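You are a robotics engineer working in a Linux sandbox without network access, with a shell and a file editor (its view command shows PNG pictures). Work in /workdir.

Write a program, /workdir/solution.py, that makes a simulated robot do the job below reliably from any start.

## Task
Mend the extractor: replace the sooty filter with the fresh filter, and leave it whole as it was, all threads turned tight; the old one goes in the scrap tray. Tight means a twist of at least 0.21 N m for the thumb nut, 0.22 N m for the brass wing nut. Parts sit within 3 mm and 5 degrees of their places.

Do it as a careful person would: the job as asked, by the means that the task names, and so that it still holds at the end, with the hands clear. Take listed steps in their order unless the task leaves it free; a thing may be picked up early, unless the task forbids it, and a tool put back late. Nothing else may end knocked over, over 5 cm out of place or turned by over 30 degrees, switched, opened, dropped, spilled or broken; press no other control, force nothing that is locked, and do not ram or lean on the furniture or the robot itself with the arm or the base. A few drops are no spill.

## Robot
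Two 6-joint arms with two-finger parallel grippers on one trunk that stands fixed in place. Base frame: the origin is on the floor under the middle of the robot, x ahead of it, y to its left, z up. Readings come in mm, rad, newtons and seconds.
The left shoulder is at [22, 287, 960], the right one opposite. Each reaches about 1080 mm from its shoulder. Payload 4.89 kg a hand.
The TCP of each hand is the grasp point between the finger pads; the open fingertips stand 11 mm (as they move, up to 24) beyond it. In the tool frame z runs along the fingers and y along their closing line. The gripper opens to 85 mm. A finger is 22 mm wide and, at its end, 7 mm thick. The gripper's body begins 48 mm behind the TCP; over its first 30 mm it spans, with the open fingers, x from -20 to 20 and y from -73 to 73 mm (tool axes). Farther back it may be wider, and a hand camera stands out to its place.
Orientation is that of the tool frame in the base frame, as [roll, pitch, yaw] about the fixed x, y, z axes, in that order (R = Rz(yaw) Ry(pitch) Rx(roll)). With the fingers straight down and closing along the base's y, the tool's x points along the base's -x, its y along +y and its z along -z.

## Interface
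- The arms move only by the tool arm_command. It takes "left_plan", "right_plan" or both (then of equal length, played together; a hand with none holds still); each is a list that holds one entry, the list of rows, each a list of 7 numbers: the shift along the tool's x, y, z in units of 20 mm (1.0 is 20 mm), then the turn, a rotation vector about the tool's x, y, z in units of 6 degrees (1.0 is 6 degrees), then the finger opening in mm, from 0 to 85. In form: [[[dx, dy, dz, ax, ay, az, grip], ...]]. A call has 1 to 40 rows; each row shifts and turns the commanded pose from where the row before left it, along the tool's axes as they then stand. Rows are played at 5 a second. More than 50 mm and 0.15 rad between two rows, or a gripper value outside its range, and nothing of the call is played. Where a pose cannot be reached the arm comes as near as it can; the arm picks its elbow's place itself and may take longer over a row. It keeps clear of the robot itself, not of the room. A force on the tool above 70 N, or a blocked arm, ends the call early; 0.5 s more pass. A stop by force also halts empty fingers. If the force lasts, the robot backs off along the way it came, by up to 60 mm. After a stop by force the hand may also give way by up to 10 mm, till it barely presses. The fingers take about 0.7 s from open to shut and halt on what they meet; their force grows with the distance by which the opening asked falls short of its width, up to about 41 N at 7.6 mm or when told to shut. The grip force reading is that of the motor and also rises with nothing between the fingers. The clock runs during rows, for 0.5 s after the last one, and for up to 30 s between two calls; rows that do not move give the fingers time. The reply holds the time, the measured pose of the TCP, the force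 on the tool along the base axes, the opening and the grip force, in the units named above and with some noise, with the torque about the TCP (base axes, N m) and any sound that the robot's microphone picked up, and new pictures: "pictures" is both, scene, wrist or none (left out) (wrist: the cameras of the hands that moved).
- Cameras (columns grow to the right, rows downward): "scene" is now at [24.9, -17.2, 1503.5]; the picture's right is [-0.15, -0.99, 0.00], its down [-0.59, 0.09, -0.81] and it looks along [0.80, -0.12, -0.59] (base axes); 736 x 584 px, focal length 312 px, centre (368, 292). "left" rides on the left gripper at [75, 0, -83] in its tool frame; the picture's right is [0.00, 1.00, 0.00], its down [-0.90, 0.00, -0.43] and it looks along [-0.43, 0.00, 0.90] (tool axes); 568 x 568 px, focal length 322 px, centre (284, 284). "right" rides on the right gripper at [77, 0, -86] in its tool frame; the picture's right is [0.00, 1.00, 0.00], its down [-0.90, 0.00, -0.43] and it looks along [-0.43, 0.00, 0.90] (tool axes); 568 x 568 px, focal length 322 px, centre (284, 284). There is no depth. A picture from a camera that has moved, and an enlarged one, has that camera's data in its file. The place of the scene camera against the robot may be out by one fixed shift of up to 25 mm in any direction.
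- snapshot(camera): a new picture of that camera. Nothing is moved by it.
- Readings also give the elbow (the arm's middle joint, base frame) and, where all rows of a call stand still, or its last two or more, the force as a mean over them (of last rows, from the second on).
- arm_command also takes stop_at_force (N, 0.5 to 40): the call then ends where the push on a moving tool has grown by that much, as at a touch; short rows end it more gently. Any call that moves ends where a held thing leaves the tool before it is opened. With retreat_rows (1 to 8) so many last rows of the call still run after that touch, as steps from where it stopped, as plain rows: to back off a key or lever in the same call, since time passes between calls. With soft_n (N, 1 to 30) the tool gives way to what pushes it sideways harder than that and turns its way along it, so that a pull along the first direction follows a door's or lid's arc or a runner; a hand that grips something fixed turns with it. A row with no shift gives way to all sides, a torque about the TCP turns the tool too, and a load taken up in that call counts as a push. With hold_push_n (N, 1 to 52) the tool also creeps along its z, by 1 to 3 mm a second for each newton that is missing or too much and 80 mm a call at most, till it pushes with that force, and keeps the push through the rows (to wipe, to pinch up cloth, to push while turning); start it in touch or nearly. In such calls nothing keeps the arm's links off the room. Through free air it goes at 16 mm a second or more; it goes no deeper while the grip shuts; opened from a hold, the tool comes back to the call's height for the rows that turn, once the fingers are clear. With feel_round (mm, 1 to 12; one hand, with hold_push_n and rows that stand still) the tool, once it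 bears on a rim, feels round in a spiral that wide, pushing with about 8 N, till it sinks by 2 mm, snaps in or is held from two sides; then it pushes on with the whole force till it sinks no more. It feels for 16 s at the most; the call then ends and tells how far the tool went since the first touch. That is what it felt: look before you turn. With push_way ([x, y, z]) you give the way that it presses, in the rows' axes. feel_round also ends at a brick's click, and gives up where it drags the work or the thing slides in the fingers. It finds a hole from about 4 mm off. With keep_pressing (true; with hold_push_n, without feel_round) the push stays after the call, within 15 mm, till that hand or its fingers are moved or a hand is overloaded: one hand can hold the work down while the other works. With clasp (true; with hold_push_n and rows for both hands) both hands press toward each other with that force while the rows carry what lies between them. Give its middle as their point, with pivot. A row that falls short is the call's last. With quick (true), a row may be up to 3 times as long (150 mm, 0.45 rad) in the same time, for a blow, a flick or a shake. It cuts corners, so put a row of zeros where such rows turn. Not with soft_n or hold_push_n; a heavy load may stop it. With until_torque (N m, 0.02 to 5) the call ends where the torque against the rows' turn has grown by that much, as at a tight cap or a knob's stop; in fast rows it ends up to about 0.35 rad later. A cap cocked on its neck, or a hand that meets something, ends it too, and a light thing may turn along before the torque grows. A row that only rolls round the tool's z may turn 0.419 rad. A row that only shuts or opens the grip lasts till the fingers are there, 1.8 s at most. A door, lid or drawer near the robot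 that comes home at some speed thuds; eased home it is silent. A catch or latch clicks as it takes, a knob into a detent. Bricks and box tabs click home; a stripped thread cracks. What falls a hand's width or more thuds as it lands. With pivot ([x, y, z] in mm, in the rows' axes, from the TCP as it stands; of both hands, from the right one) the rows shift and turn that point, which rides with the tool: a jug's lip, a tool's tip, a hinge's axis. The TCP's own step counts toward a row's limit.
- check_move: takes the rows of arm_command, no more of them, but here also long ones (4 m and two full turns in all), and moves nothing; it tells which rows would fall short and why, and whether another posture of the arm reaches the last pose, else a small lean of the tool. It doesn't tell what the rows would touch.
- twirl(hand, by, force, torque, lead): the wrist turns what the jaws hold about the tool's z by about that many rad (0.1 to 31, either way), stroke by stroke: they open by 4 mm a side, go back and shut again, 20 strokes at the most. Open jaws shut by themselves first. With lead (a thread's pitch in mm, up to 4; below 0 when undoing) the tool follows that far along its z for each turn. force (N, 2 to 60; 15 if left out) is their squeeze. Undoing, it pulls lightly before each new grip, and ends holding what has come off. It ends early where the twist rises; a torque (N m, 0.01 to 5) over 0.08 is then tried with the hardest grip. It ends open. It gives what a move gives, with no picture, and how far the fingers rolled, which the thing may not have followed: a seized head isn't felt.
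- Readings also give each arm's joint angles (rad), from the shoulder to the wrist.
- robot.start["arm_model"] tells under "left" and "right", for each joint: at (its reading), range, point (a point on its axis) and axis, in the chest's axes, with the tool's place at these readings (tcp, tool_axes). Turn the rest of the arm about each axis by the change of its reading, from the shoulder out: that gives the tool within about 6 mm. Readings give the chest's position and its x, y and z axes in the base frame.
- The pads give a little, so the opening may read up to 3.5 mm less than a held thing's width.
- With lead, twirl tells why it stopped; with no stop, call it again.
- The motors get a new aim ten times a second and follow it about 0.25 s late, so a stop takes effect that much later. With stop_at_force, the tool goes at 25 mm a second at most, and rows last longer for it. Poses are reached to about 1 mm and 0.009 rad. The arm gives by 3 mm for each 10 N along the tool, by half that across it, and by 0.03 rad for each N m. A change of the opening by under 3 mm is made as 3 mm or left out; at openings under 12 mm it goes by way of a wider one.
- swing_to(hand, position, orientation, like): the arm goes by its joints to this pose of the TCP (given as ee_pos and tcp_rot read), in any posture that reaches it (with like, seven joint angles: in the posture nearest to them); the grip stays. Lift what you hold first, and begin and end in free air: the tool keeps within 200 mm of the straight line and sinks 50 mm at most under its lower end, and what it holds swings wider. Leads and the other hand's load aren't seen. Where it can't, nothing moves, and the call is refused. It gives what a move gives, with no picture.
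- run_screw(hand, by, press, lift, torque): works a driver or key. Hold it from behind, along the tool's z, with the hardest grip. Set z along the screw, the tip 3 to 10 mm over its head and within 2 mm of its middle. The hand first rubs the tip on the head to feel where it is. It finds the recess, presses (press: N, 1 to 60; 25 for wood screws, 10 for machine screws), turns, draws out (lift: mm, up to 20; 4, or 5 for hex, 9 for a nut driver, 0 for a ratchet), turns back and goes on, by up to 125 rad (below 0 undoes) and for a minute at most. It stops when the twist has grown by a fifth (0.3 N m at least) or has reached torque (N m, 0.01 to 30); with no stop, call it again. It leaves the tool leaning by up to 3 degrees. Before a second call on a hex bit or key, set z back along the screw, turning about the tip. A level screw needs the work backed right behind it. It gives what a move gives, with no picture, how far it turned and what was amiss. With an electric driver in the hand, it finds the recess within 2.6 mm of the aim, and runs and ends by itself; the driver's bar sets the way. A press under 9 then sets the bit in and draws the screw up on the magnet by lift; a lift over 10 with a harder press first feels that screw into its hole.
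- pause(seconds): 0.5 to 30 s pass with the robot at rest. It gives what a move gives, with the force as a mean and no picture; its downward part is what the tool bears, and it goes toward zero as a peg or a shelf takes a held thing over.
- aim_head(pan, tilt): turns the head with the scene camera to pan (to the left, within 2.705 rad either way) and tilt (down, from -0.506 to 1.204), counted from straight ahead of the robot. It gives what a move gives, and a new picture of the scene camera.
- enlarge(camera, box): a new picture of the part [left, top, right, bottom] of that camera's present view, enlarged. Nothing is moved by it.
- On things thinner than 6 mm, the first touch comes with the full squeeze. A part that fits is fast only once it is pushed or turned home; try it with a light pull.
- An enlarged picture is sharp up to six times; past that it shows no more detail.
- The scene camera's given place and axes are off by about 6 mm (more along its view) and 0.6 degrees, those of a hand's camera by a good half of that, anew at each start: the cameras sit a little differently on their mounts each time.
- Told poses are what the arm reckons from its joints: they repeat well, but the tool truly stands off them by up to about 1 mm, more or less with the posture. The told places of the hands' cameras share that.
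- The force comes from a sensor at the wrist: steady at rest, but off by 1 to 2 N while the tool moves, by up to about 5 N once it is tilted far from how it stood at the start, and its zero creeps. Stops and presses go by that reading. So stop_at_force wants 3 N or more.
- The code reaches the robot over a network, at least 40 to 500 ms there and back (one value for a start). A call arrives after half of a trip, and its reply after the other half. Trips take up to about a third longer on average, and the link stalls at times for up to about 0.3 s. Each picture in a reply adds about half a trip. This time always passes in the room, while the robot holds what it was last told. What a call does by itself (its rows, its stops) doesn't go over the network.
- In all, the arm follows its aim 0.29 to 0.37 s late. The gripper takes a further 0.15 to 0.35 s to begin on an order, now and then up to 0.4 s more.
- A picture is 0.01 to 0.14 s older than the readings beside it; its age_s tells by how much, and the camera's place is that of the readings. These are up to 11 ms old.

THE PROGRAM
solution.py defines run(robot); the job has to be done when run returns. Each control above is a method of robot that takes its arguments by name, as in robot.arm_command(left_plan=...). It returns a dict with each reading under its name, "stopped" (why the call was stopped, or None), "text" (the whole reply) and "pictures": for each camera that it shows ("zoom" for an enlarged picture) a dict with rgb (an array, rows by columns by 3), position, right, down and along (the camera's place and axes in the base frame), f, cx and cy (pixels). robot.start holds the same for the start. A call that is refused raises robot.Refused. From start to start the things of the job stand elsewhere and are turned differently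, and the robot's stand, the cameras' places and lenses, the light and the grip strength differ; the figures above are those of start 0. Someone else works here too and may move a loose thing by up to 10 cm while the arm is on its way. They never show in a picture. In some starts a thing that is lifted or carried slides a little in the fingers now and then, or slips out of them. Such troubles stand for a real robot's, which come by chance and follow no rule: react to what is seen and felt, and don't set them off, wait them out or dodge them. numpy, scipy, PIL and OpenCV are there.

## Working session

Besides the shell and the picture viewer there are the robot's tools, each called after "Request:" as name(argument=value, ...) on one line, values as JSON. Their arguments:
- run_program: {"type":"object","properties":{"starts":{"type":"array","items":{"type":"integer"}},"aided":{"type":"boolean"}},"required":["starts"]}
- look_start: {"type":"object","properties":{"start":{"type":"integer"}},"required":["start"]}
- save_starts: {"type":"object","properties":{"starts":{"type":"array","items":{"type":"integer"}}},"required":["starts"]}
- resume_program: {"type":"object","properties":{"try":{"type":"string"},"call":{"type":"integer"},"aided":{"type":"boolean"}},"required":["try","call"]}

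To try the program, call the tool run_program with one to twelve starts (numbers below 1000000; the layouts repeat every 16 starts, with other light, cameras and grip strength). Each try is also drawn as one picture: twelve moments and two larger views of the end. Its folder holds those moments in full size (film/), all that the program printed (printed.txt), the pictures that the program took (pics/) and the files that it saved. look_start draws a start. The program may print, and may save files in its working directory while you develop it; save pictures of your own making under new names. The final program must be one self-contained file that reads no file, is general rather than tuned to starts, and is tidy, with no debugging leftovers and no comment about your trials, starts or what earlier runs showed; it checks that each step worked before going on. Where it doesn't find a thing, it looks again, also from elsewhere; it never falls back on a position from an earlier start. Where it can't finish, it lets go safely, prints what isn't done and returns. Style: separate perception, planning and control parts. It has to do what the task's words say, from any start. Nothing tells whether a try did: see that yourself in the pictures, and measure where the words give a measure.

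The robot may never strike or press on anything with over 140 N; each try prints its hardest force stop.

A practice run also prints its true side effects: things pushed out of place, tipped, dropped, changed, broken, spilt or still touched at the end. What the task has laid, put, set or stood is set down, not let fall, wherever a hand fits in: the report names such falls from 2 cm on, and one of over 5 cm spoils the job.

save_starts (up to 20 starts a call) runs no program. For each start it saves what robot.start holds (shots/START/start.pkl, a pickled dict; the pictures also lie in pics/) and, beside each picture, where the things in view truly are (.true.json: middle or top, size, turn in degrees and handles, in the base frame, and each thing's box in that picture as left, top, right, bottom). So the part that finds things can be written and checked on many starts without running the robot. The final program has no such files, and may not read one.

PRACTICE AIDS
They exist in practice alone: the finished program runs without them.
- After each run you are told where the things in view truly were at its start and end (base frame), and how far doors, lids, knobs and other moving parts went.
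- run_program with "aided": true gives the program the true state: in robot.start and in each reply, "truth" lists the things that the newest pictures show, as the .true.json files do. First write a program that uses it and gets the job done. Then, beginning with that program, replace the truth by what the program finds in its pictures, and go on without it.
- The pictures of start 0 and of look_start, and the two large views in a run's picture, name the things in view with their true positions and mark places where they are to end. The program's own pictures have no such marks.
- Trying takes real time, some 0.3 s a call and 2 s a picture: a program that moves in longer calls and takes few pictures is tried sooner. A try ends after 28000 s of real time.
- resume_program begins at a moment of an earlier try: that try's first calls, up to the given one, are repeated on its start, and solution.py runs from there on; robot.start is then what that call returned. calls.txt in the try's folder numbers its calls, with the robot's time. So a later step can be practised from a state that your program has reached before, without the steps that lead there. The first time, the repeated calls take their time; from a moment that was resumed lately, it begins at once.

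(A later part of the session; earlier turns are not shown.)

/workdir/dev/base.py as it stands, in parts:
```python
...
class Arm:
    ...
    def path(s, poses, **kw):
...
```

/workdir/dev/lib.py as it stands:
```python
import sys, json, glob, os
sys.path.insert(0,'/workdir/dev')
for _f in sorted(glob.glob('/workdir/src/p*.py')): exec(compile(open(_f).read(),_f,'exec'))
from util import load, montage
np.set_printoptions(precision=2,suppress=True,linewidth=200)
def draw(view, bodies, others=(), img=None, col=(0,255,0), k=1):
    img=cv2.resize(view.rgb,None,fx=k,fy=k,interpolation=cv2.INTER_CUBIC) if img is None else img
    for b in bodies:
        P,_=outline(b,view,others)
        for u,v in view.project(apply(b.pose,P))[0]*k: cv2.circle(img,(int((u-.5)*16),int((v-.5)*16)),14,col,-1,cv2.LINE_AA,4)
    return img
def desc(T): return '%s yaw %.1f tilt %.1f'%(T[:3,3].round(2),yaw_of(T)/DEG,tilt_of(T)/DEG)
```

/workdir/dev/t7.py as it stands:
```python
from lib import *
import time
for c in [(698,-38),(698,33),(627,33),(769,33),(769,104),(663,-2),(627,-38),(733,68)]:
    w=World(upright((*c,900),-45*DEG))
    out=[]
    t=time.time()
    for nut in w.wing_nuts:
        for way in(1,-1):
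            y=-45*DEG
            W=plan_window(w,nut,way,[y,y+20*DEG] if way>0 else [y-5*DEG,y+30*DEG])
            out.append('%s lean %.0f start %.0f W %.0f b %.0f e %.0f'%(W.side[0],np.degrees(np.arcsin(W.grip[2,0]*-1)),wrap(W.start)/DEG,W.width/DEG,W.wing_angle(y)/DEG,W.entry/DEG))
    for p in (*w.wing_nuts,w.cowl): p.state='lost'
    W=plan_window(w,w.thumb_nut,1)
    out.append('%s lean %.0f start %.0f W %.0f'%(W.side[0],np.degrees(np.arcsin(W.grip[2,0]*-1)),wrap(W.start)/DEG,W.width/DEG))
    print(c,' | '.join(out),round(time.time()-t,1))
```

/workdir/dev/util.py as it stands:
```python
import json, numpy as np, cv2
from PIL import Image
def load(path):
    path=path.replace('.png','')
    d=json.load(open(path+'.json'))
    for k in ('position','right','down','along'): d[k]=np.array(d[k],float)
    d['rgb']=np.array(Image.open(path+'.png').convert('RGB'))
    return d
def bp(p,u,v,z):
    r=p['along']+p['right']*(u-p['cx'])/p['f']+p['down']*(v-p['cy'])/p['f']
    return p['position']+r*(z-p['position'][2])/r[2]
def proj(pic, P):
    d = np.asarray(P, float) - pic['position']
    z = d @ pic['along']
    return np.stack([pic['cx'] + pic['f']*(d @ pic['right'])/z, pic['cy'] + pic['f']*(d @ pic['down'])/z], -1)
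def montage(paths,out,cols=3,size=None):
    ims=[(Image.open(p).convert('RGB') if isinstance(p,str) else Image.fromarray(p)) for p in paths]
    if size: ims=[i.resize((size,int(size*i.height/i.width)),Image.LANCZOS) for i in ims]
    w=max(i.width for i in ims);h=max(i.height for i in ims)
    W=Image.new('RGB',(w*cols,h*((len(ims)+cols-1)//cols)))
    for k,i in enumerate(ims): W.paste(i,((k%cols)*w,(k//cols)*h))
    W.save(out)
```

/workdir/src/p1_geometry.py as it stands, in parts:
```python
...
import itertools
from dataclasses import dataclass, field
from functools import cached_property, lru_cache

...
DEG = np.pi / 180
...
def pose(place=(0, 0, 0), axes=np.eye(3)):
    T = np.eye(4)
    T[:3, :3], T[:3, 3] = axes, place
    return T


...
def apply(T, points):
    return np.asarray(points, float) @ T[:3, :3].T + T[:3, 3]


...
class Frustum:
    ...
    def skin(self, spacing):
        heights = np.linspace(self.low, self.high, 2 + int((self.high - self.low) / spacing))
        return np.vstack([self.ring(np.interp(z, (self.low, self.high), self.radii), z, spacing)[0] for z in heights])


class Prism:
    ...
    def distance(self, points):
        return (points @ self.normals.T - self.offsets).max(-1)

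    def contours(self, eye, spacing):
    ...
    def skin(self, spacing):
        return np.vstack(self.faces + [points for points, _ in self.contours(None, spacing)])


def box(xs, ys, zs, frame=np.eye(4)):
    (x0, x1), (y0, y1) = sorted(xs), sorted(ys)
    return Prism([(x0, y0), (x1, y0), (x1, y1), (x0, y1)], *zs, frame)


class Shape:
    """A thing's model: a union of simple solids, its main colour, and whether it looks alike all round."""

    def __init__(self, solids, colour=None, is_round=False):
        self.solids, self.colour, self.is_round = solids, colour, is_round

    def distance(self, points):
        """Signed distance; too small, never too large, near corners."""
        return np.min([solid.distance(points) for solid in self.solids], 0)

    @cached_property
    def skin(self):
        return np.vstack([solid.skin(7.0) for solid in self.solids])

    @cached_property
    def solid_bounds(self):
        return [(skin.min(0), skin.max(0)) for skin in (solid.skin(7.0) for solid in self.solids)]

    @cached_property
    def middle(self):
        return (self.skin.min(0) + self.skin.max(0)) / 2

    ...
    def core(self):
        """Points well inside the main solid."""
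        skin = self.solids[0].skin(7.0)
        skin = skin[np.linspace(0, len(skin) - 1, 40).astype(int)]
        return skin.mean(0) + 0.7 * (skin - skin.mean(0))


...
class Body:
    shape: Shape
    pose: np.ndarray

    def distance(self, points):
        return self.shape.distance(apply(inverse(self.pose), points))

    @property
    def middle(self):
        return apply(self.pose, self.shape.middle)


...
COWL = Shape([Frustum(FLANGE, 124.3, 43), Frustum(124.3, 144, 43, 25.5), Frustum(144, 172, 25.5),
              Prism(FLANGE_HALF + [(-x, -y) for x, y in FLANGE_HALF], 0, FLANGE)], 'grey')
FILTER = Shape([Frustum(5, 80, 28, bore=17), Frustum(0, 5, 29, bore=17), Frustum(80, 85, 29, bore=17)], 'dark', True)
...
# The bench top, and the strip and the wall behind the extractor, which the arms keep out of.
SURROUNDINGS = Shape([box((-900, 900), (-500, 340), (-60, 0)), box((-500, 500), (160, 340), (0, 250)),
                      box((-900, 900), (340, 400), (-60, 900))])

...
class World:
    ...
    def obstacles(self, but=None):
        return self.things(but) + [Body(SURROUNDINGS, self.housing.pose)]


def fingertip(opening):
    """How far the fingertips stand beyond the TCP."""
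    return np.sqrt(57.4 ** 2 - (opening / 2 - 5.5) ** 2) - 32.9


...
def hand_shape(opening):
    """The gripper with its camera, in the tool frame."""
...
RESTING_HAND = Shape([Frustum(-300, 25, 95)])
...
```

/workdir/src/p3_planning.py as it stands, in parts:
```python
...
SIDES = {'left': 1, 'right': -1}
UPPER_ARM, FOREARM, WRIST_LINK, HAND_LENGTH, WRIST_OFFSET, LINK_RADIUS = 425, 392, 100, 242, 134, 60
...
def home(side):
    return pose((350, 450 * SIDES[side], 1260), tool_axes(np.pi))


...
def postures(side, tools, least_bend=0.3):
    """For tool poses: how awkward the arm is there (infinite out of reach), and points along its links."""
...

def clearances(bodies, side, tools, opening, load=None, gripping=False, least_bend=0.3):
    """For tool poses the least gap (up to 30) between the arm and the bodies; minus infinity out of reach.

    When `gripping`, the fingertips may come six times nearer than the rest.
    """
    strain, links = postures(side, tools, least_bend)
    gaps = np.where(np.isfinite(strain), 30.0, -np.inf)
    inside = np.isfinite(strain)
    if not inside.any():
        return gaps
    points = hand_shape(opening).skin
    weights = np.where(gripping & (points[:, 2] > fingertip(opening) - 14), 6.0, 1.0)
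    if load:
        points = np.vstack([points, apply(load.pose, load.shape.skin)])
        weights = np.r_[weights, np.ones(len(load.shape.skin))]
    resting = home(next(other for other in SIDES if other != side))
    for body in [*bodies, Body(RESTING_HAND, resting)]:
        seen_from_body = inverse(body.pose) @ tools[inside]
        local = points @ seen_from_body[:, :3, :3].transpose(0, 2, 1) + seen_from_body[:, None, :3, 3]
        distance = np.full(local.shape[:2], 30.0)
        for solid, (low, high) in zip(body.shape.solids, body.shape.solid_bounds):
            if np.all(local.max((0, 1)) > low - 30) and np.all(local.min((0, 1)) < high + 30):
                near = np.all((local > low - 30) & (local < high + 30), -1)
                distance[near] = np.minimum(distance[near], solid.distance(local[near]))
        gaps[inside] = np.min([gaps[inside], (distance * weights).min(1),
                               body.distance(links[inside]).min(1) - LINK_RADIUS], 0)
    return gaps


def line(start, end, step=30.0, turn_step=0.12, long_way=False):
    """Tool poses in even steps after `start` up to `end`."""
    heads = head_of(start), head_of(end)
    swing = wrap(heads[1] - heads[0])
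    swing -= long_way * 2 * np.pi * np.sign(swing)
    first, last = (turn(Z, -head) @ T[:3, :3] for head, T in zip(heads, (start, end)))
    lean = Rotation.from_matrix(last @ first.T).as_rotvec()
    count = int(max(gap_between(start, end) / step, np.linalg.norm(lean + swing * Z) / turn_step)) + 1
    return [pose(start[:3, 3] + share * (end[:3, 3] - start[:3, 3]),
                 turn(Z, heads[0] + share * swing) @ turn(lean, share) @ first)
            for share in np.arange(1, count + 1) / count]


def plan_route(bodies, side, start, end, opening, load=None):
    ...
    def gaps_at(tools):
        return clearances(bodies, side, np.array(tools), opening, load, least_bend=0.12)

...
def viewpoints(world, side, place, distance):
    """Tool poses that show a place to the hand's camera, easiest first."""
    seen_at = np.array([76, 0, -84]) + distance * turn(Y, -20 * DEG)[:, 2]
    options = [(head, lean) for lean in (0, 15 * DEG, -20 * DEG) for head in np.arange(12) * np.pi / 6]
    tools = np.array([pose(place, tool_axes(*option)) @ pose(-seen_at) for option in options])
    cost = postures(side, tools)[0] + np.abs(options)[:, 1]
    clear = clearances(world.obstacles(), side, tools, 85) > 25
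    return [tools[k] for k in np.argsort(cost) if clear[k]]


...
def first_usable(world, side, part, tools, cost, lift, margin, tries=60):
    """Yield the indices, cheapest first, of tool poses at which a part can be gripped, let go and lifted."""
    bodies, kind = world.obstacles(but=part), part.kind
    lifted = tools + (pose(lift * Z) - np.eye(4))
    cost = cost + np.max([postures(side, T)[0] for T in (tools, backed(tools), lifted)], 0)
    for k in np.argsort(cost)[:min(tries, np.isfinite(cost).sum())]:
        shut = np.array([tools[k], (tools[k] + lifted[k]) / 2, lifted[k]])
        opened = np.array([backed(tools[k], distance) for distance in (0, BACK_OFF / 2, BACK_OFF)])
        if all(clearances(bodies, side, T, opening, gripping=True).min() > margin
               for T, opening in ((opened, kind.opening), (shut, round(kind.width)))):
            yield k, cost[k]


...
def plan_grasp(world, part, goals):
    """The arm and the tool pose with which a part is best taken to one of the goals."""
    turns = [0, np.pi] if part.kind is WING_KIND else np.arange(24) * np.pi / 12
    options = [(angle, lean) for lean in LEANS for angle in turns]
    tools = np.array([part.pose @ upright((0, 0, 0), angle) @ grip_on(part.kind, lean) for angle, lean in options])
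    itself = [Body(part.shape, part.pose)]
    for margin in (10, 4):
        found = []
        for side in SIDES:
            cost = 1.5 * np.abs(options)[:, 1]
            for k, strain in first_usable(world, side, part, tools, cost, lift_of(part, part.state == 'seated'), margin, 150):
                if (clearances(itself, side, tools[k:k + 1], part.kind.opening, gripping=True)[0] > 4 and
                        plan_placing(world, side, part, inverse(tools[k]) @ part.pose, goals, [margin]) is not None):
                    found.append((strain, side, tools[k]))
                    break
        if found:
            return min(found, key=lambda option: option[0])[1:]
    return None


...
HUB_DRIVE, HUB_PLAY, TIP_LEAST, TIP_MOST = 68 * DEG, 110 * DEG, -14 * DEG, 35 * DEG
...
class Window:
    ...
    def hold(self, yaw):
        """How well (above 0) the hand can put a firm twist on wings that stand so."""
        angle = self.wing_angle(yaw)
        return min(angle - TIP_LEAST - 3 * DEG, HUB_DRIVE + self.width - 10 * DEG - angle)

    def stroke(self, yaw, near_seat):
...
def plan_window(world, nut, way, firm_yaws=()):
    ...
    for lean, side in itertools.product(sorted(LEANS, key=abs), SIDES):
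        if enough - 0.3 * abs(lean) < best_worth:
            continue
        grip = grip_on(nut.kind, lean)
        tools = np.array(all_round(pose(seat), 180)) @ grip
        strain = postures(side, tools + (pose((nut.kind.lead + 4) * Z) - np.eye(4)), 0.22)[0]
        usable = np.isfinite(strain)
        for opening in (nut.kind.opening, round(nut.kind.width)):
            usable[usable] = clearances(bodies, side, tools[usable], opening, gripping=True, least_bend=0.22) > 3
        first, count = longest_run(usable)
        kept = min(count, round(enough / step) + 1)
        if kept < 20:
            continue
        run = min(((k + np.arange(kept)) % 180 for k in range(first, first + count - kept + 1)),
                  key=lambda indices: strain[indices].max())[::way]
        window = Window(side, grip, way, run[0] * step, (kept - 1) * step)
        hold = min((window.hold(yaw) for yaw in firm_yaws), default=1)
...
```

```bash
cd /workdir; python - <<'EOF'
s=open('src/p3_planning.py').read()
i=s.index("    for body in [*bodies, Body(RESTING_HAND"); j=s.index("def line(")
s=s[:i]+'''    points = (points @ tools[inside, :3, :3].transpose(0, 2, 1) + tools[inside, None, :3, 3]).transpose(2, 0, 1).copy()
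    distance = np.full(points.shape[1:], 30.0)
    for body in [*bodies, Body(RESTING_HAND, resting)]:
        corners = apply(body.pose, body.shape.corners)
        near = np.logical_and.reduce([(values > low - 30) & (values < high + 30)
                                      for values, low, high in zip(points, corners.min(0), corners.max(0))])
        if near.any():
            distance[near] = np.minimum(distance[near], body.distance(points[:, near].T))
        gaps[inside] = np.minimum(gaps[inside], body.distance(links[inside]).min(1) - LINK_RADIUS)
    gaps[inside] = np.minimum(gaps[inside], (distance * weights).min(1))
    return gaps


'''+s[j:]
s=s.replace('''        return min(angle - TIP_LEAST - 3 * DEG, HUB_DRIVE + self.width - 10 * DEG - angle)
''','''        return max(min(a - TIP_LEAST - 3 * DEG, HUB_DRIVE + self.width - 6 * DEG - a) for a in (angle, angle + np.pi))
''')
open('src/p3_planning.py','w').write(s)
s=open('src/p1_geometry.py').read()
s=s.replace('''    def solid_bounds(self):
        return [(skin.min(0), skin.max(0)) for skin in (solid.skin(7.0) for solid in self.solids)]
''','''    def corners(self):
        return np.array(list(itertools.product(*zip(self.skin.min(0), self.skin.max(0)))))
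''')
s=s.replace('''        return (points @ self.normals.T - self.offsets).max(-1)
''','''        return reduce(np.maximum, (points @ normal - offset for normal, offset in zip(self.normals, self.offsets)))
''')
s=s.replace("        return np.min([solid.distance(points) for solid in self.solids], 0)","        return reduce(np.minimum, (solid.distance(points) for solid in self.solids))")
s=s.replace("import cached_property, lru_cache","import cached_property, lru_cache, reduce")
s=s.replace("from dataclasses import dataclass, field","from dataclasses import dataclass")
s=s.replace('''SURROUNDINGS = Shape([box((-900, 900), (-500, 340), (-60, 0)), box((-500, 500), (160, 340), (0, 250)),
                      box((-900, 900), (340, 400), (-60, 900))])''','''SURROUNDINGS = [Shape([box((-900, 900), (-500, 340), (-60, 0))]), Shape([box((-500, 500), (160, 340), (0, 250))]),
                Shape([box((-900, 900), (340, 400), (-60, 900))])]''')
s=s.replace("[Body(SURROUNDINGS, self.housing.pose)]","[Body(shape, self.housing.pose) for shape in SURROUNDINGS]")
open('src/p1_geometry.py','w').write(s)
EOF
sed -i 's/y+20\*DEG/y+8*DEG/' dev/t7.py; OMP_NUM_THREADS=1 python dev/t7.py; OMP_NUM_THREADS=1 python -m cProfile -s tottime dev/t7.py | head -30 | tail -18; python -c "
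import sys; sys.path.insert(0,'dev')
from lib import *
print(len(hand_shape(46).skin),len(COWL.skin),len(FILTER.skin))"
```

```text
(698, -38) r lean 15 start -102 W 106 b 147 e 44 | r lean 15 start 4 W 106 b 139 e 62 | l lean 15 start 78 W 114 b 147 e 58 | l lean 15 start -168 W 114 b 147 e 58 | r lean -0 start 110 W 180 19.3
(698, 33) r lean -63 start 50 W 74 b -5 e 38 | r lean 15 start -10 W 92 b 125 e 62 | l lean 15 start 78 W 114 b 147 e 58 | l lean 15 start -168 W 114 b 147 e 58 | l lean -0 start 70 W 180 19.9
(627, 33) r lean 15 start -102 W 112 b 147 e 56 | r lean 15 start 10 W 112 b 145 e 58 | l lean 15 start 78 W 114 b 147 e 58 | l lean 15 start -168 W 114 b 147 e 58 | r lean -0 start 118 W 180 18.4
(769, 33) r lean -63 start 50 W 62 b -5 e 32 | r lean -63 start 112 W 62 b 67 e 32 | l lean 15 start 78 W 114 b 147 e 58 | l lean 15 start -168 W 114 b 147 e 58 | l lean 8 start 66 W 180 14.8
(769, 104) r lean -63 start 50 W 60 b -5 e 32 | r lean -63 start 110 W 60 b 65 e 30 | l lean 15 start 78 W 114 b 147 e 58 | l lean 15 start -168 W 114 b 147 e 58 | l lean -0 start 76 W 180 9.3
(663, -2) r lean 15 start -102 W 108 b 147 e 54 | r lean 15 start 6 W 108 b 141 e 56 | l lean 15 start 78 W 114 b 147 e 58 | l lean 15 start -168 W 114 b 147 e 58 | r lean -0 start 114 W 180 16.9
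(627, -38) r lean -30 start 78 W 114 b 147 e 58 | r lean -30 start -168 W 114 b 147 e 58 | l lean 15 start 78 W 114 b 147 e 58 | l lean 15 start -168 W 114 b 147 e 58 | l lean -0 start 62 W 180 18.2
(733, 68) r lean -63 start 50 W 68 b -5 e 36 | r lean -63 start 118 W 68 b 73 e 34 | l lean 15 start 78 W 114 b 147 e 58 | l lean 15 start -168 W 114 b 147 e 58 | l lean -0 start 72 W 180 13.4
   ncalls  tottime  percall  cumtime  percall filename:lineno(function)
     1104   38.264    0.035  142.624    0.129 p3_planning.py:66(clearances)
    31530   34.391    0.001   42.585    0.001 p1_geometry.py:99(distance)
    90600   30.435    0.000   30.435    0.000 p1_geometry.py:143(<genexpr>)
    25288   16.160    0.001   16.198    0.001 p1_geometry.py:45(apply)
    31719    7.383    0.000    7.383    0.000 {built-in method numpy._core._multiarray_umath.interp}
26260/15860    6.459    0.000   79.895    0.005 {built-in method _functools.reduce}
     1084    1.967    0.002    1.967    0.002 {method 'copy' of 'numpy.ndarray' objects}
    56735    1.780    0.000    1.780    0.000 {method 'reduce' of 'numpy.ufunc' objects}
    91131    1.076    0.000    1.105    0.000 p1_geometry.py:33(turn)
    15860    0.880    0.000    1.770    0.000 p1_geometry.py:41(inverse)
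    15860    0.836    0.000   98.654    0.006 p1_geometry.py:197(distance)
   107500    0.686    0.000    0.955    0.000 _twodim_base_impl.py:176(eye)
     1780    0.665    0.000    1.753    0.001 p3_planning.py:42(postures)
   106944    0.494    0.000    1.446    0.000 p1_geometry.py:27(pose)
    31719    0.323    0.000    8.180    0.000 _function_base_impl.py:1527(interp)
   160550    0.320    0.000    0.320    0.000 {built-in method numpy.asarray}
      490    0.294    0.001    1.789    0.004 p3_planning.py:176(all_round)
1254 1147 404
```

```bash
cd /workdir; python - <<'EOF'
s=open('src/p3_planning.py').read()
i=s.index("def clearances("); j=s.index("def line(")
s=s[:i]+'''def clearances(bodies, side, tools, opening, limit, load=None, gripping=False, least_bend=0.3):
    """For tool poses the least gap, up to a limit, between the arm and the bodies; minus infinity out of reach.

    When `gripping`, the fingertips may come six times nearer than the rest.
    """
    strain, links = postures(side, tools, least_bend)
    gaps, inside = np.full(len(tools), -np.inf), np.isfinite(strain)
    points = hand_shape(opening).skin
    weights = np.where(gripping & (points[:, 2] > fingertip(opening) - 14), 6.0, 1.0)
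    if load:
        points = np.vstack([points, apply(load.pose, load.shape.skin)])
        weights = np.r_[weights, np.ones(len(load.shape.skin))]
    bodies = [*bodies, Body(RESTING_HAND, home(next(other for other in SIDES if other != side)))]
    if inside.any():
        points = tools[inside, :3].transpose(1, 0, 2) @ np.c_[points, np.ones(len(points))].T
        hand_gaps = reduce(np.minimum, (body.nearness(points, limit) for body in bodies)) * weights
        link_gaps = reduce(np.minimum, (body.distance(links[inside]) for body in bodies)) - LINK_RADIUS
        gaps[inside] = np.minimum(hand_gaps.min(1), link_gaps.min(1))
    return gaps


'''+s[j:]
s=s.replace("np.array(tools), opening, load, least_bend=0.12)","np.array(tools), opening, 22, load, least_bend=0.12)")
s=s.replace("clearances(world.obstacles(), side, tools, 85) > 25","clearances(world.obstacles(), side, tools, 85, 30) >= 30")
s=s.replace("clearances(bodies, side, T, opening, gripping=True).min() > margin","clearances(bodies, side, T, opening, margin, gripping=True).min() >= margin")
s=s.replace("part.kind.opening, gripping=True)[0] > 4","part.kind.opening, 4, gripping=True)[0] >= 4")
s=s.replace("opening, gripping=True, least_bend=0.22) > 3","opening, 3, gripping=True, least_bend=0.22) >= 3")
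open('src/p3_planning.py','w').write(s)
s=open('src/p1_geometry.py').read()
s=s.replace('''    @cached_property
    def corners(self):
        return np.array(list(itertools.product(*zip(self.skin.min(0), self.skin.max(0)))))
''','''    @cached_property
    def solid_skins(self):
        return [solid.skin(7.0) for solid in self.solids]
''')
s=s.replace("        return np.vstack([solid.skin(7.0) for solid in self.solids])","        return np.vstack(self.solid_skins)")
s=s.replace("skin = self.solids[0].skin(7.0)","skin = self.solid_skins[0]")
s=s.replace('''    @property
    def middle(self):
        return apply(self.pose, self.shape.middle)
''','''    def nearness(self, coordinates, limit):
        """The distance, up to a limit, of many points given as arrays of x, y and z."""
        def within(values, skin):
            bounds = zip(values, skin.min(0) - limit, skin.max(0) + limit)
            return np.flatnonzero(reduce(np.logical_and, ((v > low) & (v < high) for v, low, high in bounds)))

        flat = coordinates.reshape(3, -1)
        found = np.full(flat.shape[1], float(limit))
        near = within(flat, apply(self.pose, self.shape.skin))
        local = self.pose[:3, :3].T @ (flat[:, near] - self.pose[:3, 3:])
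        for solid, skin in zip(self.shape.solids, self.shape.solid_skins) if len(near) else ():
            nearer = within(local, skin)
            found[near[nearer]] = np.minimum(found[near[nearer]], solid.distance(local[:, nearer].T))
        return found.reshape(coordinates.shape[1:])

    @property
    def middle(self):
        return apply(self.pose, self.shape.middle)
''')
open('src/p1_geometry.py','w').write(s)
EOF
OMP_NUM_THREADS=1 python dev/t7.py
```

```text
(698, -38) r lean 15 start -102 W 106 b 147 e 44 | r lean 15 start 4 W 106 b 139 e 62 | l lean 15 start 78 W 114 b 147 e 58 | l lean 15 start -168 W 114 b 147 e 58 | r lean -0 start 110 W 180 3.6
(698, 33) r lean -63 start 50 W 74 b -5 e 38 | r lean 15 start -10 W 92 b 125 e 62 | l lean 15 start 78 W 114 b 147 e 58 | l lean 15 start -168 W 114 b 147 e 58 | l lean -0 start 70 W 180 3.7
(627, 33) r lean 15 start -102 W 112 b 147 e 56 | r lean 15 start 10 W 112 b 145 e 58 | l lean 15 start 78 W 114 b 147 e 58 | l lean 15 start -168 W 114 b 147 e 58 | r lean -0 start 118 W 180 3.8
(769, 33) r lean -63 start 50 W 62 b -5 e 32 | r lean -63 start 112 W 62 b 67 e 32 | l lean 15 start 78 W 114 b 147 e 58 | l lean 15 start -168 W 114 b 147 e 58 | l lean 8 start 66 W 180 3.0
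(769, 104) r lean -63 start 50 W 60 b -5 e 32 | r lean -63 start 110 W 60 b 65 e 30 | l lean 15 start 78 W 114 b 147 e 58 | l lean 15 start -168 W 114 b 147 e 58 | l lean -0 start 76 W 180 2.6
(663, -2) r lean 15 start -102 W 108 b 147 e 54 | r lean 15 start 6 W 108 b 141 e 56 | l lean 15 start 78 W 114 b 147 e 58 | l lean 15 start -168 W 114 b 147 e 58 | r lean -0 start 114 W 180 4.3
(627, -38) r lean -30 start 78 W 114 b 147 e 58 | r lean -30 start -168 W 114 b 147 e 58 | l lean 15 start 78 W 114 b 147 e 58 | l lean 15 start -168 W 114 b 147 e 58 | l lean -0 start 62 W 180 3.4
(733, 68) r lean -63 start 50 W 68 b -5 e 36 | r lean -63 start 118 W 68 b 73 e 34 | l lean 15 start 78 W 114 b 147 e 58 | l lean 15 start -168 W 114 b 147 e 58 | l lean -0 start 72 W 180 3.4
```

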